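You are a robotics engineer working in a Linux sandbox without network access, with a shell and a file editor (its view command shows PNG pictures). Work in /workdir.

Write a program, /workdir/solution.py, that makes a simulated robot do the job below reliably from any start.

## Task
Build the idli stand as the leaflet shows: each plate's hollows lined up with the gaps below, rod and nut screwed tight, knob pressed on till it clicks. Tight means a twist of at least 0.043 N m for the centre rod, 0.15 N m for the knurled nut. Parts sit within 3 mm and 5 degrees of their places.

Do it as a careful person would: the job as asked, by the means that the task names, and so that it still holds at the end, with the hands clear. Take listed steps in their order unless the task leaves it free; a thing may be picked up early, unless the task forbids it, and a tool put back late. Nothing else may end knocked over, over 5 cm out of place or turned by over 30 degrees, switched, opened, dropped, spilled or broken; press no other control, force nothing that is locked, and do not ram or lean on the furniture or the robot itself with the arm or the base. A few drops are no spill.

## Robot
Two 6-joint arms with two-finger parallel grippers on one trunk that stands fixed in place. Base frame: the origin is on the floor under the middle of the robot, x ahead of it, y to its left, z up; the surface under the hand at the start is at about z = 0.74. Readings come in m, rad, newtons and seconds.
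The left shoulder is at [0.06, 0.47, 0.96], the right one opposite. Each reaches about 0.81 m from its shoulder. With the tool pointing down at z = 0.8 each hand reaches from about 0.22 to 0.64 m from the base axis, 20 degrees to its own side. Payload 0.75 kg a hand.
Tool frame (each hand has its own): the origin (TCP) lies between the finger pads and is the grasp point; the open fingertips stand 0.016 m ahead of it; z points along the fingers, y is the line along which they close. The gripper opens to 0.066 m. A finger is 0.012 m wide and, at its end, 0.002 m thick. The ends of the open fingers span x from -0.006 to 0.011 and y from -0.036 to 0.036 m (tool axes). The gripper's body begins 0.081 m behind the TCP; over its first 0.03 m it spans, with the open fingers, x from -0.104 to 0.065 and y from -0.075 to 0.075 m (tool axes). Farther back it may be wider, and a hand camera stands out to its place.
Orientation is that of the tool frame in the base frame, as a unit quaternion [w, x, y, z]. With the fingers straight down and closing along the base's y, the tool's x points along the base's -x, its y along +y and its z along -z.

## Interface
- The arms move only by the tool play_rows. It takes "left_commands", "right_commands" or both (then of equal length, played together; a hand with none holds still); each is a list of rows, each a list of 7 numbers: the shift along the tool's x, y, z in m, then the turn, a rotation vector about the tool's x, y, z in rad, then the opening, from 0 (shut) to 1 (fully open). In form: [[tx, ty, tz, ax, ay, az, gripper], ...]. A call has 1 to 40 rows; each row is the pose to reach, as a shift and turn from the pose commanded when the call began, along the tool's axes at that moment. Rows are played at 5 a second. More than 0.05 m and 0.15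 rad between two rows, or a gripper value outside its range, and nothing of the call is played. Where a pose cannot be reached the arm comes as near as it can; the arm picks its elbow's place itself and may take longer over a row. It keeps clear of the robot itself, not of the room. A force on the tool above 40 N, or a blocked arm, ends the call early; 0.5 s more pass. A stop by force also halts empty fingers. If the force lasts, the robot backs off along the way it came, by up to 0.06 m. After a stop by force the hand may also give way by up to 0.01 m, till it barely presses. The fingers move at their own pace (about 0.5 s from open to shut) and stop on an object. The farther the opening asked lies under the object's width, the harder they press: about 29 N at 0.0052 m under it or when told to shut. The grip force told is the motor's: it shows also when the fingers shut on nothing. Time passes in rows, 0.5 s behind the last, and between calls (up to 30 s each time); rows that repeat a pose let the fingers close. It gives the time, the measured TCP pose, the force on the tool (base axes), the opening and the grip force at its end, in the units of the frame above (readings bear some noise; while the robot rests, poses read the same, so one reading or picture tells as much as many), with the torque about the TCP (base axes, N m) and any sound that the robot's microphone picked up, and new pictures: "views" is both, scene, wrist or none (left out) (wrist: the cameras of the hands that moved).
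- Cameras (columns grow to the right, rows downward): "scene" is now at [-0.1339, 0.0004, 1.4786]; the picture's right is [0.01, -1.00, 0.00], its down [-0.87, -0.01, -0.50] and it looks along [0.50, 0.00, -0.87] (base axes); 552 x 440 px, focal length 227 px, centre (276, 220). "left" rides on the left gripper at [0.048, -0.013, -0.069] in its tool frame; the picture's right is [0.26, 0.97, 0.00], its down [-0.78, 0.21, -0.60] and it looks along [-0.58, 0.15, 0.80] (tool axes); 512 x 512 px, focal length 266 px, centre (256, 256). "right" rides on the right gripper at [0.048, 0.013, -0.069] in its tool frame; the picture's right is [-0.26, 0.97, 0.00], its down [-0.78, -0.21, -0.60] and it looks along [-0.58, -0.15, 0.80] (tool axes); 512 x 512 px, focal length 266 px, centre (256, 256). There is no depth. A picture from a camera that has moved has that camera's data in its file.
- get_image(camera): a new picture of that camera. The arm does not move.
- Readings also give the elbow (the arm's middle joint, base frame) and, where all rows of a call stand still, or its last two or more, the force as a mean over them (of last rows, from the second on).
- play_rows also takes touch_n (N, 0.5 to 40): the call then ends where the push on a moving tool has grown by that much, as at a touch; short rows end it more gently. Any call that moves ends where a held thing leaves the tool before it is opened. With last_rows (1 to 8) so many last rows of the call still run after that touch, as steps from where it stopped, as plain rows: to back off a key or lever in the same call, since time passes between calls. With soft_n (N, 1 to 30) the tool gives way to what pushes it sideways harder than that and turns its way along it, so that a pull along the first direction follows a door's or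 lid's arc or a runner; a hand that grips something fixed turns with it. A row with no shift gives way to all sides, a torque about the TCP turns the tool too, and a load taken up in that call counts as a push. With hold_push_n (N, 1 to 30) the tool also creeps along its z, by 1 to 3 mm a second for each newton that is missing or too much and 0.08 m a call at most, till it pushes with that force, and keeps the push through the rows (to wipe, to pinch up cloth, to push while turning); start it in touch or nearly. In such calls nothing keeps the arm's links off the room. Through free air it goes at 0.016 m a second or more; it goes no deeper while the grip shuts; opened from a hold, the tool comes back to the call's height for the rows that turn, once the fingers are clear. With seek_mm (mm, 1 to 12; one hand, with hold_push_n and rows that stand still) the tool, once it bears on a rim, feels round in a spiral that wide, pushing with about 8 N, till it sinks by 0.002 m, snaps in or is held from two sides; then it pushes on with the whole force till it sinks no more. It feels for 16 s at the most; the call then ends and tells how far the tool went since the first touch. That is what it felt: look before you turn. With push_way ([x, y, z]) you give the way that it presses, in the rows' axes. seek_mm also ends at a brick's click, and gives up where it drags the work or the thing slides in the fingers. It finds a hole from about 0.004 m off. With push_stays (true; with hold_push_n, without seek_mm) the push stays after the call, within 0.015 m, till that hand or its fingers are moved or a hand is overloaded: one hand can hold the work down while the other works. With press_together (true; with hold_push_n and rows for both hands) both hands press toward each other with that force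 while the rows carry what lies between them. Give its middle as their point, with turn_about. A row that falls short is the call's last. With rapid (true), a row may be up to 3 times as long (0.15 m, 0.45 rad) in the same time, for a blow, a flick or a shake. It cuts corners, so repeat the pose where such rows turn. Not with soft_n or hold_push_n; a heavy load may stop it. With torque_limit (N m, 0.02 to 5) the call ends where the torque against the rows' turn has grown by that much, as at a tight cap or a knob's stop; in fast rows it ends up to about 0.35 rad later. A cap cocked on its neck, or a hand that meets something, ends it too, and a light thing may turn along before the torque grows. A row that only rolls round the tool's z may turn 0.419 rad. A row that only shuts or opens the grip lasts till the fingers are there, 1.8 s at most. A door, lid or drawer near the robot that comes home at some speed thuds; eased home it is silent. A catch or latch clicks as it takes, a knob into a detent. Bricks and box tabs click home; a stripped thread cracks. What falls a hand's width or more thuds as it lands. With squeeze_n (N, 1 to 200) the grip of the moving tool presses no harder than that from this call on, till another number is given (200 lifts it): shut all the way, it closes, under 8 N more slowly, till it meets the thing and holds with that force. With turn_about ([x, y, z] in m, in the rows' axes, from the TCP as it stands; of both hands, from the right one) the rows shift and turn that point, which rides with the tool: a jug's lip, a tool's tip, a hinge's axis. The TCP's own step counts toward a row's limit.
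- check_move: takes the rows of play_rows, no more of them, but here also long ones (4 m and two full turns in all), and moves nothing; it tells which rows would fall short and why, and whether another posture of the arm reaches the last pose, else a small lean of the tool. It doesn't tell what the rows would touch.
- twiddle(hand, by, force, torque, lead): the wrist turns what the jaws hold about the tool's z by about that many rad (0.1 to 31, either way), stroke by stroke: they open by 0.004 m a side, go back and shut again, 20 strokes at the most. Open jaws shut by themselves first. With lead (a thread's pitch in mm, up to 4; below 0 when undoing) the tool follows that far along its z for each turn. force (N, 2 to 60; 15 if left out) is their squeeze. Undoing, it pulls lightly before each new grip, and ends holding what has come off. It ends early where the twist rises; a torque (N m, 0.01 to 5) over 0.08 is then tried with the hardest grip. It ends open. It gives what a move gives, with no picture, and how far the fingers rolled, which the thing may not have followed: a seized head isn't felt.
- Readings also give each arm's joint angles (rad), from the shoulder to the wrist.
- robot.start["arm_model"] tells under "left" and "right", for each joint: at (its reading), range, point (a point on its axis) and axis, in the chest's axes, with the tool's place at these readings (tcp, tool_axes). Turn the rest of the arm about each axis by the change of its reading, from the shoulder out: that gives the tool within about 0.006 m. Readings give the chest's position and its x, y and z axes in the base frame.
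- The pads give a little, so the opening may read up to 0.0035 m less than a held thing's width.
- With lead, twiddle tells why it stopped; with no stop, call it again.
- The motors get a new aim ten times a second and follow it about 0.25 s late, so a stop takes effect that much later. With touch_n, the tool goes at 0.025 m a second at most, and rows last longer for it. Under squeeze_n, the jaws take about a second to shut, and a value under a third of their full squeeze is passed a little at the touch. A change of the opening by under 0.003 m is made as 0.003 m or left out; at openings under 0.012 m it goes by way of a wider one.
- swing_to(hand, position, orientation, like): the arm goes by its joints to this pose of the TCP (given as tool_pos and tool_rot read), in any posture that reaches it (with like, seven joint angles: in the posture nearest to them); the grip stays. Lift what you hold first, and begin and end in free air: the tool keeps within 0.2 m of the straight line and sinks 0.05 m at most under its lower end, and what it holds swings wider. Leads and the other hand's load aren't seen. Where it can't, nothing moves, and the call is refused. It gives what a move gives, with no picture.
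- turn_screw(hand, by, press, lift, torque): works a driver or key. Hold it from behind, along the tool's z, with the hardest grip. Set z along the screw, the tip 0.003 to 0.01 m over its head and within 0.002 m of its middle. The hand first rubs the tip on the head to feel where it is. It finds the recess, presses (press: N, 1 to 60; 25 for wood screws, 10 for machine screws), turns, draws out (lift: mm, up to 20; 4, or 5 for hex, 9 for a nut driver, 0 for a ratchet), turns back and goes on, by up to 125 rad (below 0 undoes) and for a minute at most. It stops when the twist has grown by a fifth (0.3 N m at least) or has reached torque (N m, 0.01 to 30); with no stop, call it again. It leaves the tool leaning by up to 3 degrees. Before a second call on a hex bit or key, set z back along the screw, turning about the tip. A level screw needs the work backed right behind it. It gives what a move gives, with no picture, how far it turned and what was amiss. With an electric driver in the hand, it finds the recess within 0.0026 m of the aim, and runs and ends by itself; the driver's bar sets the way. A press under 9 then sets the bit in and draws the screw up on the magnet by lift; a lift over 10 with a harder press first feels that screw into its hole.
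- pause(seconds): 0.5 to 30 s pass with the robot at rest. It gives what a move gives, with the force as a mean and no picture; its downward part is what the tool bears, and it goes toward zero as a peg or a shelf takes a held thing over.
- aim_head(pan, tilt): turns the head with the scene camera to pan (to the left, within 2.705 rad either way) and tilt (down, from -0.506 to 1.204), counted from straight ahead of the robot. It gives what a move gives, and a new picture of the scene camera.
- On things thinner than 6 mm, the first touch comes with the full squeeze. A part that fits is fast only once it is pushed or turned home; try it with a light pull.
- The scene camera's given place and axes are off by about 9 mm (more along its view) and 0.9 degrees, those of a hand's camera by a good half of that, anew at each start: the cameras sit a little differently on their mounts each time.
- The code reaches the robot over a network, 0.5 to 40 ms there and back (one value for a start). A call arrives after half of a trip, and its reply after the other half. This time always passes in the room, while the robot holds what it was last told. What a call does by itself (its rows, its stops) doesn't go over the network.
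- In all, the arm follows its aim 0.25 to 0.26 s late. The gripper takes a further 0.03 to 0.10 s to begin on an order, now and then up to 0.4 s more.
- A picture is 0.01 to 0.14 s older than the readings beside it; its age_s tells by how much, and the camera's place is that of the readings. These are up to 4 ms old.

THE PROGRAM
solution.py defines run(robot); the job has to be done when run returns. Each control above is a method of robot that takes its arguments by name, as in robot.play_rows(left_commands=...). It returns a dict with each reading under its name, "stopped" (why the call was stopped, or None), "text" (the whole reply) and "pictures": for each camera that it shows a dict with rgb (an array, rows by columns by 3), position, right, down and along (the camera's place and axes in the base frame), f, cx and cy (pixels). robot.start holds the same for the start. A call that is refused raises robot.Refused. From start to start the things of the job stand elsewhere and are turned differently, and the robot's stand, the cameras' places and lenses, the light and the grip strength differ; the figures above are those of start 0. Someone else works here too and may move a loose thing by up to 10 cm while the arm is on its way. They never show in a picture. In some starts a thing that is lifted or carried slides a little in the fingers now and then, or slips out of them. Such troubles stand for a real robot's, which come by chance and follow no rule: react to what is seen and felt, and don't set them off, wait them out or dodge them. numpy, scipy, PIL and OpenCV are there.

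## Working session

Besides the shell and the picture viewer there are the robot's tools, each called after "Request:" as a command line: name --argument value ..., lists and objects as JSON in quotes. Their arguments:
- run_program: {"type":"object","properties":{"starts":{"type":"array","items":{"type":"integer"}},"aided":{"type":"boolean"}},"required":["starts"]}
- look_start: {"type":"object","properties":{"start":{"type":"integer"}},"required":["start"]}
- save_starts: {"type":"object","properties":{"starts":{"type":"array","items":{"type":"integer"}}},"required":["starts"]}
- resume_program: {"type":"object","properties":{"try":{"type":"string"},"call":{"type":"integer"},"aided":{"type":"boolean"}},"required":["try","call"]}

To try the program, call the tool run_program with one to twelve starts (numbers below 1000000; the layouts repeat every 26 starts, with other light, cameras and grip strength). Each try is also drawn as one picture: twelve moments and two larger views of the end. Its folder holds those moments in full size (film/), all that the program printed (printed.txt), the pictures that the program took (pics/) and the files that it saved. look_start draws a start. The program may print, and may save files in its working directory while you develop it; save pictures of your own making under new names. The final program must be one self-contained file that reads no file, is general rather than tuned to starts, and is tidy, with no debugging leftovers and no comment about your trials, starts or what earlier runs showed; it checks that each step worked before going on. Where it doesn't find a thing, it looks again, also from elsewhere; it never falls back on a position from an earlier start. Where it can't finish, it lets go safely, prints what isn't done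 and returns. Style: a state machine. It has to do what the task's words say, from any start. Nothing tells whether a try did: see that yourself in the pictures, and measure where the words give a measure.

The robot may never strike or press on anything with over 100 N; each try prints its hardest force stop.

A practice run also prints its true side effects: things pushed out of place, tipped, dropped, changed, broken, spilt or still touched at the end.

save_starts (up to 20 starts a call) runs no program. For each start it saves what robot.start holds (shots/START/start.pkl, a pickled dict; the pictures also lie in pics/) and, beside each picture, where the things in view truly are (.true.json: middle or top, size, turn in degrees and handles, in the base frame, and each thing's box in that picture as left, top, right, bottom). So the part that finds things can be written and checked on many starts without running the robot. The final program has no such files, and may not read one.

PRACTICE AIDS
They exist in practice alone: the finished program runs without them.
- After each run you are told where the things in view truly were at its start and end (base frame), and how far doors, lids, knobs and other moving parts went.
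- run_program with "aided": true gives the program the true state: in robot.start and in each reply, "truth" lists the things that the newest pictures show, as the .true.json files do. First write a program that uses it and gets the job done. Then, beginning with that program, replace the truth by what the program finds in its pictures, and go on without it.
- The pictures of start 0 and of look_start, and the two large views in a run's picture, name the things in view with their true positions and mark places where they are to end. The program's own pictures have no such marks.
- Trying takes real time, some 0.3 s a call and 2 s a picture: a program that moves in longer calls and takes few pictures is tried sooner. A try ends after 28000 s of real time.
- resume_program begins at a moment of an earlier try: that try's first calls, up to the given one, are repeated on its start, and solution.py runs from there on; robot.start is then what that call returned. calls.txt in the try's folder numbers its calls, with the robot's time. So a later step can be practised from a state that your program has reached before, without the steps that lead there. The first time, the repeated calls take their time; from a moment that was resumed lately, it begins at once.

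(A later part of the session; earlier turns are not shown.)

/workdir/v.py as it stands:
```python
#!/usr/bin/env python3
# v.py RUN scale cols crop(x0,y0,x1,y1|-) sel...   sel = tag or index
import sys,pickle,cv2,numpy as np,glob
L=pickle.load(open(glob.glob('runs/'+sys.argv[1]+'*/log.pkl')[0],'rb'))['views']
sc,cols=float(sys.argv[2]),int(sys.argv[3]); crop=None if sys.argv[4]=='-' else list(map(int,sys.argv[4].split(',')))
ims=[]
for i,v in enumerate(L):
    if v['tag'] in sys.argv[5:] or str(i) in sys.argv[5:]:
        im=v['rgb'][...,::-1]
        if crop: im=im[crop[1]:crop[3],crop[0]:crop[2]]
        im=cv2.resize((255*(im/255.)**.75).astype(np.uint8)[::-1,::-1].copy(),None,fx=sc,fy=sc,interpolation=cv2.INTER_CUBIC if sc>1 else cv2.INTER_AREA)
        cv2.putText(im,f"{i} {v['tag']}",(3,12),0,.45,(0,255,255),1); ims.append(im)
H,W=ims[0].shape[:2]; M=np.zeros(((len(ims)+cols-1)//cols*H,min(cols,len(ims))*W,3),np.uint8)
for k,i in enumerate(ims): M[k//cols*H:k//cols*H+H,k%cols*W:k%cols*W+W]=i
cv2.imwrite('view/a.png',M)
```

```bash
cd /workdir && cat src/60_job.py exp/log.py exp/v.py
```

```text
# ------------------------------------------------------------ state machine

class State(Enum):
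    CALIBRATE = auto()
    SURVEY = auto()
    CHOOSE = auto()
    PICK = auto()
    SET_DOWN = auto()
    PLANT_ROD = auto()
    THREAD = auto()
    INSPECT = auto()
    SCREW = auto()
    PRESS = auto()
    RECOVER = auto()
    DONE = auto()


class Job:
    """The states; each does one step, checks it and names the next."""

    def __init__(self, robot):
        self.robot = robot
        self.arms = [Arm(robot, side) for side in SIDES]
        self.world = self.site = self.plan = self.hold = self.views = None
        self.working = None                  # the arm that is not parked
        self.witness = None                  # the arm that last saw the stand

    def use(self, arm):
        """Park the other arm, so that only one is over the board."""
        if self.working not in (None, arm):
            travel(self.working, self.world, PARKED)
        self.working = arm
        return arm

    def nearest(self, place):
        return min(self.arms, key=lambda arm: flat(place - SHOULDER[arm.side]))

    def calibrate(self):
        for arm in self.arms:
            arm.sync()
        for arm in self.arms:
            arm.follow(arm.joint_path(arm.aim, PARKED))
        picture = self.robot.get_image(camera="scene")["pictures"]["scene"]
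        board = find_board(View(picture, np.array(picture["position"]), camera_axes(picture)))
        self.views = []
        for arm in self.arms:
            for q in SURVEY:
                arm.follow(arm.joint_path(arm.aim, q))
                self.views.append(arm.look())
            arm.follow(arm.joint_path(arm.aim, PARKED))
        board, miss = calibrate(self.views, board)
        self.world = World(board)
        return State.SURVEY

    def survey(self):
        world = self.world
        table = Map(world, self.views)
        self.views = None
        world.front = table.table_front()
        for kind in (PLATE, FOOT, SOCKET, SLEEVE):
            world.loose += table.sightings(kind, max(ORDER.count(kind), 1))
        world.posts = table.leaflet()
        greys = table.sightings(NUT, 5)
        world.loose += greys[:3]
        world.posts = np.vstack([world.posts, table.pegs()])
        socket = next(part for part in world.loose if part.kind is SOCKET)
        world.loose.remove(socket)
        world.posts = np.vstack([world.posts, [*socket.pos[:2], SOCKET.radius, socket.pos[2] + SOCKET.above]])
        world.loose.append(Part(ROD, at_height(socket.pos, BOARD_Z + ROD.rest)))
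        for guess in sorted(greys[:3], key=lambda part: part.pos[1]):
            arm = self.use(self.nearest(guess.pos))
            views = [look_at(arm, world, guess.pos, 0.15)]
            views.append(look_at(arm, world, guess.pos, 0.15, views[0]))
            world.loose.remove(guess)
            world.loose.append(max((locate(world, kind, guess.pos, views) for kind in GREY), key=lambda part: part.score))
        return State.CHOOSE

    def choose(self):
        world = self.world
        if len(world.built) == len(ORDER):
            return State.DONE
        kind = ORDER[len(world.built)]
        parts = [part for part in world.loose if part.kind is kind]
        if kind is FOOT:
            self.site = self.site or choose_site(self.arms, world, parts[0])
            for part in world.loose:
                if part.kind not in (FOOT, ROD) and flat(part.pos - self.site.pos) < keep_off(part.kind):
                    self.plan = put_aside(self.arms, world, part, self.site)
                    return State.PICK
        goal, rise = (self.site, 0.0) if kind is FOOT else seat(world, kind)
        self.plan = fetch_plan(self.arms, world, parts, goal, rise, self.site)
        if self.plan is None:
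            raise Trouble("no way to bring the %s" % kind.name)
        return State.PICK

    def see_stand(self, arm):
        """Look at the stand and take its place from its topmost wide part."""
        world = self.world
        wide = [part for part in world.built if part.kind.period][-1]
        view = look_at(arm, world, wide.pos, 0.21)
        seen = polish(search([wide], [view], [0.008, 0.008, 0, 0, 0, 0.2], 1200), [view], [0.003, 0.003, 0.4 * MM, 0, 0, 0.1])
        for part in world.built:
            part.pos = at_height(seen.pos, part.pos[2])
        wide.rot = seen.rot
        self.witness = arm
        return seen

    def sight(self, part, views):
        """Where the part lies now."""
        if part.kind is ROD:
            socket = locate(self.world, SOCKET, part.pos, views)
            seen = Part(ROD, at_height(socket.pos, part.pos[2]))
            seen.match = socket.match
        else:
            seen = locate(self.world, part.kind, part.pos, views)
        part.pos, part.rot, part.match = seen.pos, seen.rot, seen.match

    def replan(self):
        """The same move, with the grasp fitted to the part's newest pose."""
        old, arm, world = self.plan, self.plan.arm, self.world
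        options = grasps(arm, world, old.part)
        for option in options:
            option.cost += 0.7 * np.linalg.norm(vector_of(old.rot.T @ option.rot))
        plan = cheapest(world, options, old.goals, old.rise)
        if plan is None:
            raise Trouble("the %s can't be taken as planned" % old.part.kind.name)
        plan.final, self.plan = old.final, plan
        return plan

    def pick(self):
        world, part, arm = self.world, self.plan.part, self.use(self.plan.arm)
        if world.built and self.plan.final and self.witness is not arm:
            self.see_stand(arm)
        low = at_height(part.pos, min(part.pos[2], BOARD_Z + 0.02))
        views = [look_at(arm, world, low, {PLATE: 0.21, FOOT: 0.21, ROD: 0.26}.get(part.kind, 0.15))]
        self.sight(part, views)
        plan = self.replan()
        go_to(arm, world, plan.pos + (HOVER + 15 * MM * (part.kind is ROD)) * UP, plan.rot)
        self.sight(part, views + [arm.look()])
        plan = self.replan()
        self.hold = close_on(arm, part, plan.pos, plan.rot)
        world.loose.remove(part)
        arm.line(arm.pos + HOVER * UP, arm.rot, step=0.01)
        check_hold(arm, part.kind)
        arm.look()
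        if not plan.final or part.kind is FOOT:
            return State.SET_DOWN
        return State.PLANT_ROD if part.kind is ROD else State.THREAD

    def bring(self, goals, rise):
        """Carry the held part to that far over the handiest of the goals; gives this goal."""
        arm = self.plan.arm
        _, goal = placing(arm, self.world, self.hold, goals, rise)
        if goal is None:
            raise Trouble("no way to place the %s" % self.hold.kind.name)
        pos, rot = tool_for(self.hold, goal)
        go_to(arm, self.world, pos + rise * UP, rot, self.hold)
        check_hold(arm, goal.kind)
        return goal

    def set_down(self):
        arm = self.plan.arm
        goal = self.bring(self.plan.goals, HOVER)
        pos, rot = tool_for(self.hold, goal)
        arm.line(pos + 6 * MM * UP, rot, step=0.012)
        arm.settle(pos + 5 * MM * UP, rot, within=(2 * MM,) * 3)
        lower(arm, pos - 1.5 * MM * UP, rot, step=3 * MM, lag=2 * MM)
        goal.pos = at_height(arm.point(self.hold.pos), goal.pos[2])
        let_go(arm, goal.kind)
        self.hold = None
        if not self.plan.final:
            self.world.loose.append(goal)
            return State.CHOOSE
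        self.world.built.append(goal)
        return State.INSPECT

    def plant_rod(self):
        """Set the rod's stud into the foot; it has caught when the foot rises with it."""
        arm, foot = self.plan.arm, self.world.built[0]
        goal = self.bring(turned(seat(self.world, ROD)[0]), 25 * MM)
        view = arm.look()
        for _ in range(5):
            self.hold = seen_hold(self.hold, view)
            goal.pos = at_height(foot.pos, goal.pos[2])
            pos, rot = tool_for(self.hold, goal)
            arm.line(pos + 5 * MM * UP, rot, step=0.012)
            arm.settle(pos + 4 * MM * UP, rot, point=self.hold.pos - self.hold.axis * ROD.below)
            lower(arm, pos - 3 * MM * UP, rot, lag=2 * MM)
            touched = arm.pos[2]
            arm.line(pos + 20 * MM * UP, rot, step=0.006)
            check_hold(arm, ROD)
            view = arm.look()
            down, up = (search([Part(FOOT, foot.pos + rise * UP, foot.rot)], [view], [0.006, 0.006, 0.001, 0.03, 0.03, 0.1], 1200)
                        for rise in (0, arm.pos[2] - touched))
            if up.score > down.score:
                lower(arm, pos - 1.5 * MM * UP, rot, step=4 * MM, lag=2 * MM)
                let_go(arm, ROD)
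                self.hold = None
                self.world.built.append(goal)
                return State.SCREW
            foot.pos = at_height(down.pos, foot.pos[2])
        raise Trouble("the rod doesn't catch in the foot")

    def screw(self):
        world, part = self.world, self.world.built[-1]
        arm = self.use(self.nearest(part.pos))
        self.see_stand(arm)
        rots = [tool_rot(bearing(part.pos - SHOULDER[arm.side]), 0, -2.7)]
        rot = rots[0]
        spot = np.array([0, 0, GRIP[2]])
        place = part.pos + UP * (8 * MM if part.kind is ROD else 1.5 * MM)
        go_to(arm, world, place + 25 * MM * UP - rot @ spot, rot)
        arm.opening = 2 * part.kind.radius + 10 * MM
        arm.line(place + 3 * MM * UP - rot @ spot, rot, step=0.012)
        for stroke in range(20):
            arm.settle(place - rot @ spot, rot)
            arm.grip(0)
            check_hold(arm, part.kind)
            start = arm.rolled
            arm.bear_down(8, arm.q)
            reply = arm.roll(2.8 - start, torque_limit=0.04 if part.kind is ROD else 0.1)
            advance = (arm.rolled - start) / (2 * np.pi) * 1.25 * MM
            place[2] -= advance
            part.pos[2] -= advance
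            if reply["stopped"]:
                arm.bear_down(8, arm.q)
                arm.roll(0.3, step=0.1)
                arm.bear_down(0, arm.q)
                break
            arm.bear_down(0, arm.q)
            arm.grip(2 * part.kind.radius + 10 * MM)
            arm.roll(start - arm.rolled)
        let_go(arm, part.kind)
        return State.INSPECT

    def thread(self):
        arm, world, kind = self.plan.arm, self.world, self.hold.kind
        target, rise = seat(world, kind)
        goal = self.bring(turned(target), rise + 25 * MM)
        self.hold = seen_hold(self.hold, arm.look())
        pos, rot = tool_for(self.hold, goal)
        arm.line(pos + (rise + 7 * MM) * UP, rot, step=0.012)
        arm.settle(pos + (rise + 6 * MM) * UP, rot, point=self.hold.pos - self.hold.axis * kind.below)
        if not work_down(arm, pos + (rise - 4 * MM) * UP, rot):
            arm.look()
            raise Trouble("stuck on the tip")
        if kind is not KNOB and not work_down(arm, pos + max(rise - 30 * MM, 2 * MM) * UP, rot, 6 * MM):
            arm.look()
            raise Trouble("stuck on the shoulder")
        arm.look()
        if not lower(arm, pos + 4 * MM * UP, rot, step=25 * MM, lag=6 * MM) and kind is not KNOB:
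            raise Trouble("stuck")
        lower(arm, pos - 2 * MM * UP, rot, step=3 * MM, lag=2 * MM)
        let_go(arm, kind)
        self.hold = None
        world.built.append(goal)
        return {NUT: State.SCREW, KNOB: State.PRESS}.get(kind, State.INSPECT)

    def press(self):
        return State.DONE

    def inspect(self):
        self.see_stand(self.working)
        return State.CHOOSE

    def run(self, state=State.CALIBRATE):
        while state is not State.DONE:
            state = getattr(self, state.name.lower())()


def run(robot):
    Job(robot).run()
# ---- dev harness
import pickle,io,base64,traceback,sys,time
np.set_printoptions(precision=1,suppress=True,linewidth=190)
CALLS=[0]; NPIC=[0]; LOGV=[]; CKPT={}; JOB=[None]; G=globals(); LOG=[]
def say(*a,out=False):
    t=' '.join(str(x) for x in a); LOG.append(t)
    if out: print(t)
class Wrap:
    def __init__(s,r): s.r=r; s.start=r.start; s.Refused=r.Refused; s.last=r.start
    def __getattr__(s,n):
        f=getattr(s.r,n)
        def g(**k):
            CALLS[0]+=1; r=f(**k); s.last=r
            x=' / '.join(l for l in r['text'].splitlines() if not l.startswith(('left','right','chest','head','clock')))
            if x or r['stopped']: say('      >>',x[:300])
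            return r
        return g
class Pk(pickle.Pickler):
    def persistent_id(s,o):
        if isinstance(o,Wrap): return 'robot'
        if isinstance(o,Kind): return o.name.upper()
        if isinstance(o,type) and G.get(o.__name__) is o: return o.__name__
        if isinstance(o,dict) and 'clock' in o: return 'reply'
        if isinstance(o,View): return 'none'
def freeze(o):
    b=io.BytesIO(); Pk(b).dump(o); return b.getvalue()
def thaw(b,robot):
    u=pickle.Unpickler(io.BytesIO(b)); u.persistent_load=lambda n:{'robot':robot,'reply':robot and robot.start,'none':None}[n] if n.islower() else G[n]; return u.load()
def dsc(p):
    t=angle_between(p.axis,UP)/DEG
    return f"{p.kind.name} {p.pos/MM} y{p.yaw/DEG:.0f}"+(f" t{t:.0f}@{bearing(p.axis)/DEG:.0f}" if t>.5 else '')+f" m{p.match:.2f}"
def pitch_of(h): return np.arctan2(-h.rot[0,2],-h.rot[2,2])
def after(owner,name,f):
    get,put=(G.get,G.__setitem__) if owner is None else (lambda n:getattr(owner,n),lambda n,v:setattr(owner,n,v))
    try: old=get(name)
    except AttributeError: return
    if old is None: return
    def new(*a,**k):
        r=old(*a,**k); f(r,*a,**k); return r
    put(name,new)
def tru(r,near=None):
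    for t in r.get('truth') or []:
        if near is None or flat(np.array(t['centre'])-near)<.04 and 'board' not in t['name']: say('        T',t['name'][-6:],(np.array(t['centre'])/MM).round().astype(int),t['yaw'],t['tilt'],t['foot_top_z'])
def _look(v,a):
    j=JOB[0]; LOGV.append(dict(n=NPIC[0],side=a.side,q=v.q,f=v.f,gap=a.gap,state=j.state_name,job=freeze(j),truth=a.reply.get('truth'),call=CALLS[0])); say('    pic',NPIC[0],a.side[0]); NPIC[0]+=1
after(Arm,'look',_look)
def ft(a): return f"F{a.force} Tz{a.torque[2]:.2f} gap{a.gap/MM:.1f} fg{a.reply[a.side+'_finger_force']}"
after(None,'lower',lambda r,a,pos,rot,*x,**k:say('    lower z%.1f'%(pos[2]/MM),r,(a.pos-pos)/MM,ft(a)))
after(None,'seen_hold',lambda r,h,v:say('    hold',r.pos/MM,'by',(r.pos-h.pos)/MM,vector_of(r.rot@h.rot.T)/DEG,'m%.2f'%r.match))
after(Arm,'settle',lambda r,a,pos,rot,**k:say('    settle',r/MM,'%.1fdeg'%(np.linalg.norm(vector_of(rot@a.rot.T))/DEG)))
after(Arm,'grip',lambda r,a,o,**k:say('    grip %.0f z%.1f'%(o/MM,a.pos[2]/MM),ft(a)))
after(Arm,'roll',lambda r,a,o,**k:say('    roll %.2f -> %.2f'%(o,a.rolled),a.pos/MM,ft(a)))
after(None,'travel',lambda r,a,w,q,*k:say('    travel miss',(a.pos-a.pose_at(q)[0])/MM) if np.linalg.norm(a.pos-a.pose_at(q)[0])>.005 else None)
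after(Job,'sight',lambda r,j,p,v,*k:say('    saw',dsc(p)))
after(Job,'see_stand',lambda r,j,a,*k:(say('    stand',dsc(r)),VERBOSE and tru(a.reply,r.pos)))
after(Job,'choose',lambda r,j:j.plan and say('    plan',j.plan.arm.side,dsc(j.plan.part),'pitch %.2f cost %.1f'%(pitch_of(j.plan.hold),j.plan.cost),'' if j.plan.final else 'aside '+dsc(j.plan.goal)))
after(Job,'survey',lambda r,j:[say('    found',dsc(p)) for p in j.world.loose])
VERBOSE=False; RESUME=None; STOP=lambda j,s:False
class Halt(BaseException): pass
def hook(name):
    old=getattr(Job,name)
    def new(j):
        j.state_name=name; n=len(j.world.built) if j.world else 0
        CKPT[CALLS[0]]=CKPT.get(CALLS[0]) or (name,freeze(j)); say(f"{j.robot.last['clock']:.0f}s call {CALLS[0]} {name.upper()} built {n}")
        if STOP(j,name): raise Halt
        try: return old(j)
        except Trouble as e: say(f'  TROUBLE call {CALLS[0]} {name} built {n}:',e,out=True); raise
    setattr(Job,name,new)
def run(robot):
    for s in State:
        if hasattr(Job,s.name.lower()) and s.name!='DONE': hook(s.name.lower())
    robot=Wrap(robot); t0=time.process_time()
    try:
        if RESUME:
            CALLS[0]=RESUME[0]; JOB[0]=j=thaw(base64.b64decode(RESUME[2]),robot)
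            for a in j.arms: a.note(robot.start)
            G.get('PREP',lambda j:None)(j)
            j.run(State[RESUME[1].upper()])
        else: JOB[0]=j=Job(robot); j.state_name=''; j.run()
    except Halt: pass
    except Exception: say(traceback.format_exc()[-700:],out=True)
    say('END built',len(j.world.built) if j.world else 0,'calls',CALLS[0],'pics',NPIC[0],'clock %.0f cpu %.0f'%(robot.last['clock'],time.process_time()-t0),out=True)
    open('log.txt','w').write('\n'.join(LOG)+'\n'); pickle.dump(dict(views=LOGV,ckpt=CKPT),open('log.pkl','wb'))
VERBOSE=True
```

```bash
cd /workdir && cat src/30_calib.py src/35_parts.py
```

```text
# ------------------------------------------------------------- calibration

TABLE_Z, BOARD_Z = 0.740, 0.752
FELT_HALF = np.array([0.1655, 0.4255])
FELT_COLOUR = np.array([50.0, 76.0, 57.0])
PARKED = np.array([-0.15, -0.6, 2.0, 0.0, 1.5, 0.0])
SURVEY = np.array([[-0.57, 0.21, 1.34, 0.73, 1.83, 0.60], [0.37, 0.50, 0.75, 0.53, 1.93, 0.50],
                   [0.83, 0.23, 1.24, -0.06, 1.26, 2.20], [0.67, -0.07, 1.80, 0.50, 1.59, 1.00],
                   [0.82, 0.22, 1.35, -0.60, 1.18, -1.00], [0.55, 0.47, 0.95, -0.69, 1.91, -1.67],
                   [0.03, 0.23, 1.24, -0.03, 1.19, -2.20], [0.27, 0.36, 1.11, -0.61, 1.65, -0.92]])


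def greenness(rgb):
    return (rgb[..., 1] - rgb[..., 0]) / (rgb[..., 1] + rgb[..., 0] + 10)


def colour_gains(views, board):
    """Factors that give the felt its true colour in the pictures of one camera."""
    grid = np.mgrid[-0.8:0.81:0.05, -0.9:0.91:0.025].reshape(2, -1).T * FELT_HALF
    points = at_height(board, BOARD_Z) + grid @ rot_z(board[2]).T[:2]
    colours = np.vstack([sample(view.rgb, view.project(points))[view.shows(points)] for view in views]).astype(float)
    colours = colours[colours.sum(1) > 0.5 * np.median(colours.sum(1))]
    green = greenness(colours)
    return FELT_COLOUR / np.median(colours[green > np.median(green)], axis=0)


def felt_edges(rgb):
    """Pixels where the green felt ends on wood."""
    smooth = cv2.GaussianBlur(rgb, (0, 0), 0.8)
    green = greenness(smooth)
    mask = cv2.morphologyEx((green > 0.02).astype(np.uint8), cv2.MORPH_OPEN, np.ones((3, 3), np.uint8))
    outlines = [c[:, 0] for c in cv2.findContours(mask, cv2.RETR_EXTERNAL, cv2.CHAIN_APPROX_NONE)[0] if len(c) > 60]
    if not outlines:
        return np.zeros((0, 2))
    pixels = np.concatenate(outlines)[::4] + 0.5
    soft = cv2.GaussianBlur(green, (0, 0), 1.5)
    normals = -unit(sample(np.dstack(np.gradient(soft)[::-1]), pixels))
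    across = pixels[:, None] + normals[:, None] * np.arange(-4, 5)[:, None]
    shade = sample(green, across)
    good = ((shade[:, 0] > 0.06) & (shade[:, -1] < -0.06) & (sample(smooth.sum(2), across).min(1) > 70)
            & (pixels.min(1) > 6) & np.all(pixels < np.array(rgb.shape[1::-1]) - 6, axis=1))
    offsets, _ = rising_edges(smooth[..., 0] - smooth[..., 1], pixels, normals, 2.5)
    return (pixels + normals * offsets[:, None])[good]


def felt_misses(view, pixels, board):
    """How far, in pixels, each point lies from the nearest of the felt's four edges."""
    rays, axes, middle = view.rays(pixels), rot_z(board[2]).T, at_height(board, BOARD_Z)
    planes = np.array([np.cross(middle + sign * FELT_HALF[k] * axes[k] - view.pos, axes[1 - k])
                       for k in (0, 1) for sign in (-1, 1)])
    misses = rays @ planes.T * view.f / flat(planes @ view.axes.T)
    return misses[np.arange(len(rays)), np.abs(misses).argmin(1)]


def find_board(view):
    """The board's rough place (x, y, turn) in the scene picture; None if it doesn't show."""
    smooth = cv2.GaussianBlur(view.rgb.astype(np.float32), (0, 0), 0.8)
    mask = (greenness(smooth) > 0.08) & (smooth[..., 1] > 1.08 * smooth[..., 2])
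    points = view.at_level(np.argwhere(ndimage.binary_opening(mask))[:, ::-1] + 0.5, BOARD_Z)
    points = points[(np.abs(points[:, 0] - 0.5) < 0.35) & (np.abs(points[:, 1]) < 0.7)]
    if len(points) < 500:
        return None
    return np.r_[np.percentile(points[:, :2], [1, 99], axis=0).mean(0), 0.0]


FINGER_TIP = np.array([[-1.7, 33, 16], [9.3, 35, 16]]) * MM    # two corners of an open finger
FINGER_BACK = np.array([[-0.39, 0.115, -1], [0.2, 0.46, -1]])  # the ways its edges run from them


def hand_view(view):
    """The same camera, placed in the tool frame."""
    local = copy.copy(view)
    local.pos, local.axes = view.arm.camera_in_tool()
    local.up = view.arm.pose_at(view.q)[1].T @ UP
    return local


def finger_mask(view, gap=FULL_OPENING):
    """The pixels that the fingers cover."""
    mask = np.zeros(view.rgb.shape[:2], np.uint8)
    for side in (-1, 1):
        corners = (np.vstack([FINGER_TIP, FINGER_TIP + FINGER_BACK * 0.092]) - [0, (FULL_OPENING - gap) / 2, 0]) * [1, side, 1]
        cv2.fillConvexPoly(mask, cv2.convexHull(hand_view(view).project(corners).astype(np.int32)), 1)
    return ndimage.binary_dilation(mask, iterations=5)


def finger_outline(views):
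    """Points on the open fingers' edges, where these pictures show them, and the edges' normals."""
    steps = [(np.array([1, 0, 0]), t) for t in (2, 3.5, 5, 6.5)] + [(FINGER_BACK[0], t) for t in (6, 12, 18, 24)]
    points, ahead = (np.array([(FINGER_TIP[0] + way * (t + more) * MM) * [1, side, 1]
                               for side in (-1, 1) for way, t in steps]) for more in (0, 1))
    view = hand_view(views[0])
    pixels = view.project(points)
    normals = unit(view.project(ahead) - pixels)[:, ::-1] * [1, -1]
    inner = view.project(points * [0, 1, 0] + [0.004, 0, 0.006])
    normals *= np.sign(((pixels - inner) * normals).sum(1))[:, None]
    mean = np.mean([v.rgb.sum(2) for v in views], axis=0).astype(np.float32)
    offsets, _ = rising_edges(cv2.GaussianBlur(mean, (0, 0), 1), pixels, normals, 14)
    return points, pixels + normals * offsets[:, None], normals


def calibrate(views, board):
    """Fit joint offsets, shoulders, camera mounts and the board's place to the felt's edges and the fingers.

    Returns the board's place and the usual miss in pixels.
    """
    own = {view.arm: [v for v in views if v.arm is view.arm] for view in views}
    for arm in own:
        arm.gains = colour_gains(own[arm], board)
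    edges = [felt_edges(view.colours()) for view in views]
    per_arm = [0.04] * 6 + [0.003] * 3 + [0.008, 0.008, 1e-6] + [0.008] * 3 + [0.01] * 3
    spread = np.array(per_arm * len(own) + [0.03, 0.03, 0.02])
    fingers = {}

    def misses(x):
        for arm, errors in zip(own, (x * spread)[:-3].reshape(-1, 3, 6)):
            arm.offsets, arm.base_error, arm.mount_error = errors
        result = [x]
        for view, pixels in zip(views, edges):
            view.pos, view.axes = view.arm.camera_at(view.q)
            result.append(felt_misses(view, pixels, board + (x * spread)[-3:]))
        for arm, (points, pixels, normals) in fingers.items():
            result.append(((hand_view(own[arm][0]).project(points) - pixels) * normals).sum(1))
        return np.concatenate(result)

    x = np.zeros(len(spread))
    for scale in (10, 3, None, 3, 0.7):
        if scale is None:
            fingers.update({arm: finger_outline(own[arm]) for arm in own})
        else:
            x = least_squares(misses, x, loss="cauchy", f_scale=scale, max_nfev=10).x
            miss = misses(x)
    for arm in own:
        arm.note(arm.reply)
    for view in views:
        view.hidden = finger_mask(view)
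    return board + (x * spread)[-3:], float(np.median(np.abs(miss)))


# ------------------------------------------------------------------- parts

def ring(count):
    """Level unit vectors, evenly spread."""
    angles = (np.arange(count) + 0.5) * 2 * np.pi / count
    return np.c_[np.cos(angles), np.sin(angles), np.zeros(count)]


def edge_rows(points, first, second, length, crease=True, hole=False):
    """Edge points, each with the normals of the two faces that meet there and the length it stands for."""
    rows = np.zeros((len(points), 12))
    rows[:, :3], rows[:, 3:6], rows[:, 6:9], rows[:, 9:] = points * MM, first, second, (length, crease, hole)
    return rows


def turned_edges(profile, sides=True):
    """The edges of a turned part; its profile (radius, z in mm) runs from the hole's top round to its bottom."""
    profile = np.array(profile, float)
    normals = unit(np.diff(profile, axis=0)[:, ::-1] * [-1, 1])
    normals = np.vstack([[-1, 0], normals, [-1, 0]])
    rows = []
    for k, (r, z) in enumerate(profile):
        face, other = (normals[k], normals[k + 1]) if k else (normals[1], normals[0])
        last = k == len(profile) - 1
        if r > 0 and (k == 0 or last or face[0] * other[1] - face[1] * other[0] < 0):
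            out = ring(int(8 * np.sqrt(r)))
            rows.append(edge_rows(out * r + UP * z, out * face[0] + UP * face[1], out * other[0] + UP * other[1],
                                  2 * np.pi * r / len(out), hole=k == 0 or last))
        if sides and not last and other[0] > 0.9 and k:
            out, half = ring(20), rot_z(np.pi / 20)
            for t in (0.2, 0.5, 0.8):
                r1, z1 = profile[k] + t * (profile[k + 1] - profile[k])
                rows.append(edge_rows(out * r1 * 1.005 + UP * z1, out @ half, out @ half.T,
                                      (z - profile[k + 1, 1]) / 3, crease=False))
    return np.vstack(rows)


def thrice(rows):
    """The same edges at every third of a turn."""
    return np.vstack([np.c_[(rows[:, :9].reshape(-1, 3) @ rot_z(a).T).reshape(-1, 9), rows[:, 9:]]
                      for a in np.arange(3) * 120 * DEG])


def rim_edges(radius, z, count, hole=False, length=None):
    """The rim of a face that looks up."""
    out = ring(count)
    return edge_rows(out * radius + UP * z, UP, -out if hole else out, length or 2 * np.pi * radius / count, hole=hole)


def plate_edges():
    """The rim, the hub and the steam holes, which lie between the hollows."""
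    holes = np.vstack([[0, 0, 0], ring(6) * 8]) + [-52, 0, -4.7]
    dots = [edge_rows(centre + ring(4) * 1.4, UP, -ring(4), 4.0, hole=True) for centre in holes]
    return np.vstack([rim_edges(4.2, 5.6, 12, hole=True), rim_edges(11, 5.6, 20),
                      rim_edges(74, -3.4, 54, length=3.5), thrice(np.vstack(dots))])


def foot_edges():
    """The top edges of the hub and the legs."""
    leg = [edge_rows(np.array([[x, side * 10, -7.3] for x in range(20, 67, 5)]), UP, [0, side, 0], 5.0) for side in (-1, 1)]
    leg.append(edge_rows(np.array([[68, y, -7.3] for y in (-7.5, -2.5, 2.5, 7.5)]), UP, [1, 0, 0], 5.0))
    return np.vstack([rim_edges(3.9, 6, 12, hole=True), rim_edges(12.2, 6, 24), thrice(np.vstack(leg))])


def rod_edges():
    """The tip, the thread below it and the collar's top."""
    return np.vstack([turned_edges([(0, 35.5), (2.2, 35.5), (3, 34.7), (3, 24.5), (4, 23.5), (4, 9), (0, 9)]),
                      rim_edges(9.5, -130, 36)])


@dataclass(frozen=True, eq=False)
class Kind:
    """A sort of part. Its origin is the middle of the cylinder that the fingers hold."""
    name: str
    finish: str              # steel, brass, black or wood
    edges: np.ndarray
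    radius: float            # of that cylinder
    below: float             # from the origin down to the face that seats on the stand
    above: float             # from the origin up to the top
    rest: float              # height of the origin over what the part stands on
    extent: float            # radius of the whole part
    period: float = 0.0      # turn after which it looks the same; 0 if round
    two_ways: bool = False   # fits either way up


FOOT = Kind("foot", "steel", foot_edges(), 12 * MM, 22 * MM, 6 * MM, 22 * MM, 70 * MM, 120 * DEG)
PLATE = Kind("plate", "steel", plate_edges(), 11 * MM, 7 * MM, 6 * MM, 18 * MM, 73 * MM, 120 * DEG)
ROD = Kind("rod", "steel", rod_edges(), 4 * MM, 150 * MM, 35 * MM, 150 * MM, 10 * MM)
SOCKET = Kind("socket", "wood", turned_edges([(9.7, 9), (18.1, 9), (18.1, -9), (0, -9)]),
              18 * MM, 9 * MM, 9 * MM, 9 * MM, 18 * MM)
SLEEVE = Kind("sleeve", "brass", turned_edges([(4.2, 7.4), (7.9, 7.4), (7.9, -7.4), (4.2, -7.4)]),
              8 * MM, 7.5 * MM, 7.5 * MM, 7.5 * MM, 8 * MM, two_ways=True)
WASHER = Kind("washer", "steel", turned_edges([(4.5, 1), (11, 1), (11, -1), (4.5, -1)], False),
              11 * MM, 1 * MM, 1 * MM, 1 * MM, 11 * MM, two_ways=True)
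NUT = Kind("nut", "steel", turned_edges([(4, 4.7), (14, 4.7), (14, -4), (8, -4), (8, -7.5), (4, -7.5)], False),
           14 * MM, 7.5 * MM, 4.5 * MM, 7.5 * MM, 14 * MM)
KNOB = Kind("knob", "black", turned_edges([(0, 7), (12, 7), (15, 4), (15, -4.5), (8.6, -6.5), (8.6, -20.5), (3, -20.5)]),
            15 * MM, 20.5 * MM, 6.5 * MM, 20.5 * MM, 15 * MM)


class Part:
    """One thing and its pose; the frame's z is its axis, its x points to a leg or a hollow."""

    def __init__(self, kind, pos, rot=None):
        self.kind, self.pos, self.rot = kind, np.array(pos, float), np.eye(3) if rot is None else rot
        self.score = self.match = 0.0        # how well it showed when last seen: in mm of edge, and out of 1

    @property
    def axis(self):
        return self.rot[:, 2]

    @property
    def yaw(self):
        return bearing(self.rot[:, 0])

    def spheres(self):
        """Spheres (x, y, z, radius) that fill the part, in its own frame."""
        if self.kind is PLATE:
            sheet = np.vstack([ring(24) * 0.063, ring(14) * 0.044, ring(8) * 0.024]) - 0.008 * UP
            return np.vstack([np.c_[sheet, [0.012] * 46], [0, 0, -0.004, 0.012]])
        if self.kind is FOOT:
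            legs = [[*(r * heading(a)[:2]), -0.015, 0.012] for r in (0.022, 0.035, 0.048, 0.06) for a in np.arange(3) * 120 * DEG]
            return np.array(legs + [[0, 0, -0.005, 0.013]])
        if self.kind is ROD:
            return np.array([[0, 0, z, 0.007] for z in np.linspace(-0.143, 0.03, 13)])
        return np.array([[0, 0, 0, self.kind.radius + 2 * MM]])

    def columns(self):
        """Upright cylinders (x, y, radius, top) that cover the part."""
        if self.kind is ROD and self.axis[2] > 0.9:
            return np.array([[*self.pos[:2], 0.006, self.pos[2] + ROD.above]])
        spheres = self.spheres()
        centres = self.pos + spheres[:, :3] @ self.rot.T
        rise = 0.3 if self.kind in (PLATE, FOOT) else 1.0
        tops = centres[:, 2] + spheres[:, 3] * np.r_[[rise] * (len(spheres) - 1), 0.9]
        return np.c_[centres[:, :2], spheres[:, 3], tops]


LEAFLET_TOP, PEG_TOP = 1.03, 0.764


class World:
    """The board and what lies about on it."""

    def __init__(self, board):
        self.board = board
        self.loose = []                      # parts that lie about
        self.built = []                      # parts of the stand, from the foot up
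        self.posts = np.zeros((0, 4))        # the leaflet, the pegs and the rod's socket, as columns
        self.front = 0.0                     # x of the table's front edge

    def inside(self, points):
        """How far these points lie within the board's edge."""
        local = (points[..., :2] - self.board[:2]) @ rot_z(self.board[2])[:2, :2]
        return (FELT_HALF + 4 * MM - np.abs(local)).min(-1)

    def floor(self, points):
        return np.where(self.inside(points) > 0, BOARD_Z, TABLE_Z)

    def resting(self, kind, place, rot):
        """Such a part at this place, let down till it touches the board or the table."""
        if kind.period:
            return Part(kind, at_height(place, self.floor(place) + kind.rest), rot)
        points = kind.edges[:, :3] @ rot.T + at_height(place, 0)
        return Part(kind, at_height(place, (self.floor(points) - points[:, 2]).max()), rot)

    def columns(self, ignore=()):
        return np.vstack([self.posts] + [p.columns() for p in self.loose + self.built if p not in ignore])

    def room(self, spheres, columns):
        """The least distance of these spheres from the table and the columns."""
        centres, radii = spheres[:, :3], spheres[:, 3]
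        board = np.hypot(np.minimum(self.inside(centres), 0), np.maximum(centres[:, 2] - BOARD_Z, 0))
        floor = np.minimum(board, centres[:, 2] - TABLE_Z)
        aside = np.maximum(flat(centres[:, None, :2] - columns[:, :2]) - columns[:, 2], 0)
        things = np.hypot(aside, np.maximum(centres[:, 2:] - columns[:, 3], 0)).min(1, initial=1.0)
        return float((np.minimum(floor, things) - radii).min())
```

```bash
cd /workdir && cat src/37_fit.py src/38_find.py src/40_route.py lv.py
```

```text
# ---------------------------------------------------- fitting parts to views

RANDOM = np.random.default_rng(0)


def ramp(value, zero, one):
    return np.clip((value - zero) / (one - zero), 0, 1)


def layers(view, finish):
    """Three maps of a picture: how much it looks like this finish, its brightness, and where it is unhidden."""
    if finish not in view.maps:
        colours = cv2.GaussianBlur(view.colours(), (0, 0), 0.7) / FELT_COLOUR[1]
        red, green, blue = np.moveaxis(colours, 2, 0)
        most = colours.max(2)
        grey = ramp((most - colours.min(2)) / (most + 0.1), 0.27, 0.12)
        likeness = {"steel": lambda: np.maximum(grey * ramp(most, 0.55, 1.0), view.rgb.min(2) > 240),
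                    "black": lambda: np.maximum(grey * ramp(most, 2.0, 1.4), ramp(most, 0.55, 0.35)),
                    "brass": lambda: ramp((blue + 0.05) / (green + 0.05), 0.66, 0.52),
                    "wood": lambda: ramp((red - green) / (red + green + 0.1), -0.08, 0.08)
                    * ramp((blue + 0.05) / (green + 0.05), 0.5, 0.62) * (1 - grey)}[finish]()
        clear = np.zeros(most.shape)
        clear[2:-2, 2:-2] = ~view.hidden[2:-2, 2:-2]
        view.maps[finish] = np.dstack([likeness, colours.mean(2), clear]).astype(np.float32)
    return view.maps[finish]


def outline(kind, view, positions, rots):
    """A part's edges in a picture, for many poses: pixels, normals, visible lengths and steps in likeness.

    Bare steel shows its own colour only where it mirrors what is above it.
    """
    edges = kind.edges
    points, first, second = edges[:, :3], edges[:, 3:6], edges[:, 6:9]
    crease, hole = edges[:, 10] > 0, edges[:, 11] > 0
    eye = np.einsum("pji,pj->pi", rots, view.pos - positions)
    sight = unit(eye[:, None] - points)
    facing = [(sight * normal).sum(2) for normal in (first, second)]
    seen = [facing[0] > 0.03, (facing[1] > 0.03) & ~hole]
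    shows = np.where(crease, seen[0] | seen[1], seen[0] ^ seen[1])
    if kind in (NUT, KNOB):
        reach = -points[:, 2] / np.where(np.abs(sight[..., 2]) > 1e-6, sight[..., 2], 1e-6)
        shows &= (reach < 0) | (flat(points + sight * reach[..., None]) > kind.radius - 0.5 * MM)
    if kind.finish == "steel":
        up = view.up @ rots
        rise = np.einsum("pni,pi->pn", sight, up)
        seen = [s * ramp(2 * f * (up @ n.T) - rise, -0.1, 0.2) for s, f, n in zip(seen, facing, (first, second))]
    across = np.cross(unit(np.cross(first, second)), sight)
    to_camera = view.axes @ rots
    local = (points - eye[:, None]) @ to_camera.transpose(0, 2, 1)
    level = local[..., :2] / np.maximum(local[..., 2:], 1e-3)
    turned = across @ to_camera.transpose(0, 2, 1)
    normals = unit(turned[..., :2] - level * turned[..., 2:])
    lengths = shows * edges[:, 9] * np.linalg.norm(across, axis=2)
    return view.centre + view.f * level, normals, lengths, seen[0] * 1.0 - seen[1]


def scores(kind, views, positions, rots, reach):
    """For many poses, the length of edge that the pictures bear out, and the most that they could."""
    gained, possible = np.zeros(len(positions)), np.zeros(len(positions))
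    for view in views:
        pixels, normals, lengths, steps = outline(kind, view, positions, rots)
        gap = normals * max(1.2, reach * view.f / np.linalg.norm(positions[0] - view.pos))
        inner, outer = (sample(layers(view, kind.finish), pixels + sign * gap) for sign in (-1, 1))
        lengths = lengths * inner[..., 2] * outer[..., 2]
        contrast = np.abs(inner[..., 1] - outer[..., 1]) / (inner[..., 1] + outer[..., 1] + 0.2)
        worth = steps * (inner[..., 0] - outer[..., 0]) - 0.25 * np.abs(steps) + 0.6 * contrast / (contrast + 0.1) - 0.2
        gained += (lengths * worth).sum(1)
        possible += (lengths * (0.75 * np.abs(steps) + 0.3)).sum(1)
    return gained, possible


def moved(positions, rots, changes):
    """Poses after shifts, tips about the base's x and y, and turns about their own axes."""
    tips, turns = (Rotation.from_rotvec(changes[:, 3:] * which).as_matrix() for which in ([1, 1, 0], [0, 0, 1]))
    return positions + changes[:, :3], tips @ rots @ turns


def search(guesses, views, spread, count=400):
    """The best pose within about this spread of one of the guesses."""
    kind, spread = guesses[0].kind, np.asarray(spread, float)
    positions, rots = np.array([g.pos for g in guesses]), np.array([g.rot for g in guesses])
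    picks = np.arange(count) % len(guesses)
    changes = RANDOM.uniform(-1, 1, (count, 6)) * spread * (np.arange(count) >= len(guesses))[:, None]
    step = np.minimum(spread / 2, [2.5 * MM] * 3 + [0.2, 0.2, 0.06])
    for reach, keep in zip(np.array([2.2, 1.8, 1.5, 1.2, 1.0, 0.8, 0.6, 0.5]) * MM, (24, 16, 12, 10, 8, 6, 4, 1)):
        positions, rots = moved(positions[picks], rots[picks], changes)
        best = np.argsort(-scores(kind, views, positions, rots, reach)[0])[:keep]
        picks = np.tile(best, 120 // keep)
        changes = RANDOM.normal(size=(len(picks), 6)) * step * (reach / (2.2 * MM)) ** 1.3
        changes[:keep] = 0
    return rated(Part(kind, positions[best[0]], rots[best[0]]), views)


def rated(part, views):
    gained, possible = scores(part.kind, views, part.pos[None], part.rot[None], 0.6 * MM)
    part.score, part.match = gained[0], gained[0] / max(possible[0], 40.0)
    return part


def polish(part, views, doubt, prior=None):
    """Fit the part's edges to a fraction of a pixel; doubt says how far it may leave the prior pose."""
    kind, prior, doubt = part.kind, prior or part, np.maximum(doubt, 1e-6)
    tip = np.cross(prior.axis, part.axis)
    change = np.r_[part.pos - prior.pos, tip[:2], vector_of((rot_of(tip) @ prior.rot).T @ part.rot)[2]]
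    change = change * (doubt > 1e-6)
    nudges = np.vstack([np.zeros(6), np.eye(6) * 1e-5])
    for reach in (2.0, 1.5, 1.0):
        rows, misses, weights = [], [], []
        for view in views:
            pixels, normals, lengths, steps = outline(kind, view, *moved(prior.pos, prior.rot, change + nudges))
            image = layers(view, kind.finish)
            inner, outer = (sample(image, pixels[0] + sign * 2 * normals[0]) for sign in (-1, 1))
            way = normals[0] * np.where(outer[:, 1] > inner[:, 1], 1, -1)[:, None]
            offsets, slopes = rising_edges(image[..., 1].copy(), pixels[0], way, reach)
            strength = np.clip(slopes / (inner[:, 1] + outer[:, 1] + 0.2) / 0.05, 0, 1)
            rows.append(((pixels[1:] - pixels[0]) * way).sum(2).T / 1e-5)
            misses.append(offsets)
            weights.append(np.minimum(lengths[0], 1) * inner[:, 2] * outer[:, 2] * strength ** 2
                           * (0.3 + 0.7 * np.abs(steps[0])))
        rows, misses, weights, step = np.vstack(rows), np.concatenate(misses), np.concatenate(weights), np.zeros(6)
        for _ in range(4):
            weighted = rows.T * weights / (1 + ((misses - rows @ step) / (0.4 * reach)) ** 2)
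            step = np.linalg.solve(weighted @ rows + np.diag(doubt ** -2), weighted @ misses - change / doubt ** 2)
        change = change + step
    positions, rots = moved(prior.pos, prior.rot, change[None])
    return rated(Part(kind, positions[0], rots[0]), views)


# ------------------------------------------------------------ finding parts

CELL = 2 * MM
LYING = [rot_z(a) @ rot_y(tilt) for tilt in np.arange(30, 151, 30) * DEG for a in np.arange(12) * 30 * DEG]
UPSIDE_DOWN = rot_y(np.pi)
GREY = (WASHER, NUT, KNOB)                   # these take a close look to tell apart


class Map:
    """The table from above, put together from pictures."""
    CORNER = np.array([-0.23, -0.54])

    def __init__(self, world, views):
        self.world, self.layers, self.axes = world, {}, rot_z(world.board[2])[:2, :2]
        level = (np.moveaxis(np.mgrid[:280, :540], 0, 2) * CELL + self.CORNER) @ self.axes.T + world.board[:2]
        self.points = np.dstack([level, world.floor(level) + 12 * MM]).astype(np.float32)
        self.sources = [(view, view.project(self.points).astype(np.float32),
                         (view.pos[2] - BOARD_Z) / ((view.pos - self.points) ** 2).sum(2)) for view in views]

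    def likeness(self, finish):
        if finish not in self.layers:
            total, weights = 0.0, 1e-3
            for view, pixels, weight in self.sources:
                seen = sample(layers(view, finish), pixels)
                total, weights = total + weight * seen[..., 2] * seen[..., 0], weights + weight * seen[..., 2]
            self.layers[finish] = (total / weights).astype(np.float32)
        return self.layers[finish]

    def uncovered(self, columns, margin=3 * MM):
        free = np.ones(self.points.shape[:2], np.uint8)
        cells = ((columns[:, :2] - self.world.board[:2]) @ self.axes - self.CORNER) / CELL
        for (row, column), radius in zip(cells, (columns[:, 2] + margin) / CELL):
            cv2.circle(free, (round(column), round(row)), round(radius), 0, -1)
        return free > 0

    def spots(self, likeness, within, circles, count, least, turns=(0.0,)):
        """Up to count places, each with a turn, where this footprint of circles stands out."""
        grid = np.moveaxis(np.mgrid[-42:43, -42:43], 0, 2) * CELL
        ratings = []
        for turn in turns:
            centres = circles[:, :2] @ rot_z(turn - self.world.board[2])[:2, :2].T
            distance = (flat(grid[:, :, None] - centres) - circles[:, 2]).min(2)
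            inside, around = distance < -2 * MM, np.abs(distance - 5 * MM) < 2.5 * MM
            ratings.append(cv2.filter2D(likeness.astype(np.float32), -1, inside / inside.sum() - around / around.sum()))
        rating, found = np.max(ratings, axis=0) * within, []
        while len(found) < count and rating.max() > least:
            cell = np.unravel_index(rating.argmax(), rating.shape)
            found.append((self.points[cell].astype(float), turns[np.argmax([r[cell] for r in ratings])]))
            rating[flat(self.points - self.points[cell]) < 1.3 * (flat(circles) + circles[:, 2]).max() + 3 * MM] = 0
        return found

    def sightings(self, kind, count):
        """What looks like a part of this kind and is not a known thing."""
        world, ahead = self.world, self.points[..., 0]
        likeness = np.maximum(self.likeness("steel"), self.likeness("black")) if kind in GREY else self.likeness(kind.finish)
        likeness = likeness * self.uncovered(world.columns(), 4 * MM) * (ahead > world.front - 0.02 * (kind is SLEEVE))
        within = world.inside(self.points) > 0.02 if kind is SOCKET else ahead < world.board[0] + 0.24
        circles = np.array([[0, 0, kind.extent + 2 * MM]]) if kind is not FOOT else Part(kind, UP).columns()
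        turns = np.arange(0, 120, 8) * DEG if kind is FOOT else (0.0,)
        found = self.spots(likeness, within, circles, count, 0.3 if kind.period else 0.15, turns)
        return [world.resting(kind, place, rot_z(turn)) for place, turn in found]

    def table_front(self):
        """The x at which the wood begins."""
        wooden = np.median(self.likeness("wood"), axis=1) > 0.5
        return self.points[wooden.argmax(), :, 0].mean() + 2 * MM

    def leaflet(self):
        """Columns along the front of the tall, pale thing behind the board."""
        pale = (self.likeness("steel") > 0.5) & self.uncovered(self.world.columns(), 8 * MM)
        pale = ndimage.binary_opening(pale & (self.points[..., 0] > self.world.board[0] + FELT_HALF[0]), np.ones((12, 20)))
        fronts = [self.points[strip.argmax(), 8 * k] for k, strip in enumerate(pale.T[::8]) if strip.any()]
        return np.array([[x + 0.02, y, 0.02, LEAFLET_TOP] for x, y, _ in fronts]).reshape(-1, 4)

    def pegs(self):
        """Columns for the small wooden pegs on the felt."""
        free = (self.world.inside(self.points) > 15 * MM) & self.uncovered(self.world.columns(), 7 * MM)
        found = self.spots(self.likeness("wood"), free, np.array([[0, 0, 5 * MM]]), 12, 0.13)
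        return np.array([[x, y, 4 * MM, PEG_TOP] for (x, y, _), _ in found]).reshape(-1, 4)


def best_views(views, place, count=4):
    """The nearest views that show this place."""
    def unhidden(view):
        column, row = view.project(place).astype(int)
        return not view.hidden[row, column]

    showing = [view for view in views if view.shows(place, 10) and unhidden(view)]
    return sorted(showing, key=lambda view: np.linalg.norm(view.pos - place))[:count]


def locate(world, kind, place, views, within=6 * MM):
    """The pose, among all that such a part can lie in about this place, that best explains the views."""
    upright = world.resting(kind, place, np.eye(3))
    if kind.period:
        turns = [Part(kind, upright.pos, rot_z(a)) for a in np.arange(0, 120, 5) * DEG]
        level = search(turns, views, [within, within, 0, 0, 0, 0.05], 1500)
        tipped = search([level], views, [0.004, 0.004, 0.008, 0.22, 0.22, 0.2], 1500)
    else:
        guesses = [upright] + [Part(kind, at_height(place, PEG_TOP - 1 * MM))] * (kind is WASHER)
        level = search(guesses, views, [within, within, 0, 0, 0, 0], 300)
        guesses = guesses if kind in (WASHER, SOCKET) else [world.resting(kind, place, rot) for rot in LYING + [UPSIDE_DOWN] * 4]
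        tipped = search(guesses, views, [within, within, 0.003, 0.25, 0.25, 0], 4000)
    turn = 0.1 * (kind.period > 0)
    level = polish(level, views, [0.003, 0.003, 0.4 * MM, 0, 0, turn])
    tipped = polish(tipped, views, [0.003, 0.003, 0.002, 0.1, 0.1, turn])
    return tipped if tipped.score > 1.1 * level.score + 3 else level


# ------------------------------------------------------------------ routes

GRIP = np.array([0.0035, 0.0, 0.011])        # the spot between the fingertips that holds things
FINGER_BODY = ((0.003, 0.002, 0.011, 0.005), (0.001, 0.004, -0.002, 0.009),
               (-0.003, 0.009, -0.022, 0.017), (-0.006, 0.016, -0.05, 0.027))
HAND_BODY = np.array([[x, y, -0.098, 0.022] for x in (-0.02, 0.007) for y in (-0.058, -0.029, 0, 0.029, 0.058)]
                     + [[-0.088, y, -0.113, 0.023] for y in (-0.008, 0.008)]
                     + [[-0.062, 0, -0.134, 0.025], [0, 0, -0.125, 0.042], [0, 0, -0.16, 0.042]])
VIEW_RAY = unit(np.array([0.0, -0.45, 1.0]))  # where in the picture the fingers hide least


def arm_spheres(arm, q, opening, load=None):
    """Spheres that fill the fingers, from their tips, the hand, what it holds and the forearm."""
    (elbow, wrist, pos), rot = arm.links_at(q)
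    fingers = [[x, sign * (opening / 2 + y), z, r] for x, y, z, r in FINGER_BODY for sign in (-1, 1)]
    camera = [0.051, arm.mount[0][1], -0.082, 0.02]
    local = np.vstack([fingers, camera, HAND_BODY] + ([] if load is None else [load]))
    forearm = [[*(wrist + (elbow - wrist) * t), 0.045] for t in np.linspace(0, 1, 7)]
    return np.vstack([np.c_[pos + local[:, :3] @ rot.T, local[:, 3]], forearm])


def raised(arm, q, z):
    """The same posture with the tool lifted to z, drawn in as far as reach demands."""
    pos, rot = arm.pose_at(q)
    inward = unit(at_height(SHOULDER[arm.side] - pos, 0))
    for back in np.arange(0, 0.2, 0.015):
        lifted = arm.joints_for(at_height(pos, max(z, pos[2])) + inward * back, rot)
        if lifted is not None and np.abs(lifted - q)[3:].max() < 1.5:
            return lifted
    lifted = q.copy()
    lifted[1] -= max(z - pos[2], 0) / flat(pos - SHOULDER[arm.side])
    return lifted


def route(arm, world, goal, load=None):
    """Rows that take the arm to these joints clear of everything; None if there are none."""
    columns = world.columns()

    def room(q):
        return world.room(arm_spheres(arm, q, max(arm.opening, arm.gap), load), columns)

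    def leg(start, end):
        if np.abs(end - start).max() < 1e-3:
            return []
        return arm.line_path(start, *arm.pose_at(end), step=0.028) or arm.joint_path(start, end)

    def way_out(q, z):
        """From q up to the height z: straight, or else after drawing the fingers back."""
        pos, rot = arm.pose_at(q)
        least = min(room(q) - 3 * MM, 0.012)
        for back in (0, 0.03, 0.06):
            drawn = arm.joints_for(pos - back * rot[:, 2], rot) if back else q
            if drawn is not None:
                rows = leg(q, drawn) + leg(drawn, raised(arm, drawn, z))
                if all(room(row) > least for row in rows):
                    return [q] + rows
        return None

    for z in (0.0, 0.85, 0.9, 0.96, 1.02, 1.08, 1.14, 1.2):
        rise, sink = way_out(arm.aim, z), way_out(goal, z)
        if rise and sink:
            across = arm.joint_path(rise[-1], sink[-1])
            wanted = 0.025 if z or len(across) > 3 else min(room(arm.aim) - 3 * MM, room(goal) - 3 * MM, 0.025)
            if all(room(q) > wanted for q in across[:-1]):
                return rise[1:] + across + sink[-2::-1]
    return None


def travel(arm, world, goal, load=None):
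    path = route(arm, world, goal, load)
    if path is None:
        raise Trouble("no clear way for the %s arm" % arm.side)
    arm.trim[:] = 0
    arm.follow(path)
    arm.learn()


def viewpoints(arm, world, target, distance, lowest=35 * DEG):
    """Clear postures that look at the target, each with the direction of its view."""
    place, axes = arm.camera_in_tool()
    outward, columns, found = bearing(target - SHOULDER[arm.side]), world.columns(), []
    for yaw in outward + np.arange(-1.5, 1.51, 0.25):
        for tilt in (-0.15, 0.05, 0.25, 0.45, 0.65):
            rot = tool_rot(yaw, tilt)
            ray = rot @ (VIEW_RAY @ axes)
            q = arm.joints_for(target - ray * distance - rot @ place, rot)
            if (q is not None and -ray[2] > np.sin(lowest)
                    and world.room(arm_spheres(arm, q, FULL_OPENING), columns) > 0.02):
                found.append((q, ray))
    return found


exec(open('/workdir/dv.py').read())
import io,base64
_s=open('/workdir/exp/log.py').read(); G=globals()
exec(_s[_s.index('def thaw'):_s.index('def after')])
class Run:
    def __init__(s,run):
        s.R=glob.glob('/workdir/runs/'+run+'*/log.pkl')[0][:-7]; s.D=pickle.load(open(s.R+'log.pkl','rb')); s.E=s.D['views']
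        F=[f for f in sorted(glob.glob(s.R+'pics/*.png'),key=lambda f:int(f.split('/')[-1].split('_')[0])) if 'scene' not in f and '/000_' not in f]
        s.F=F[len(F)-len(s.E):]
    def job(s,call): return thaw(s.D['ckpt'][call][1],None)
    def __getitem__(s,n):
        e=s.E[n]; j=thaw(e['job'],None); a=j.arms[SIDES.index(e['side'])]; assert e['side'] in s.F[n]
        v=View(dict(rgb=cv2.imread(s.F[n])[...,::-1].copy(),f=e['f'],cx=256,cy=256),*a.camera_at(e['q']))
        v.arm,v.q,v.job,v.e,v.gap,v.tag=a,e['q'],j,e,e['gap'],str(n); v.hidden=finger_mask(v,e['gap']); v.tool=a.pose_at(v.q); return v
    def tour(s,first=0):
        j=thaw(s.E[first+16]['job'],None); V=[s[n] for n in range(first,first+16)]
        for v in V: v.arm=j.arms[SIDES.index(v.arm.side)]; v.pos,v.axes=v.arm.camera_at(v.q); v.hidden=finger_mask(v)
        return V
def circ(p,r,z,n=24): return p.pos+(ring(n)*r*MM+UP*z*MM)@p.rot.T
```

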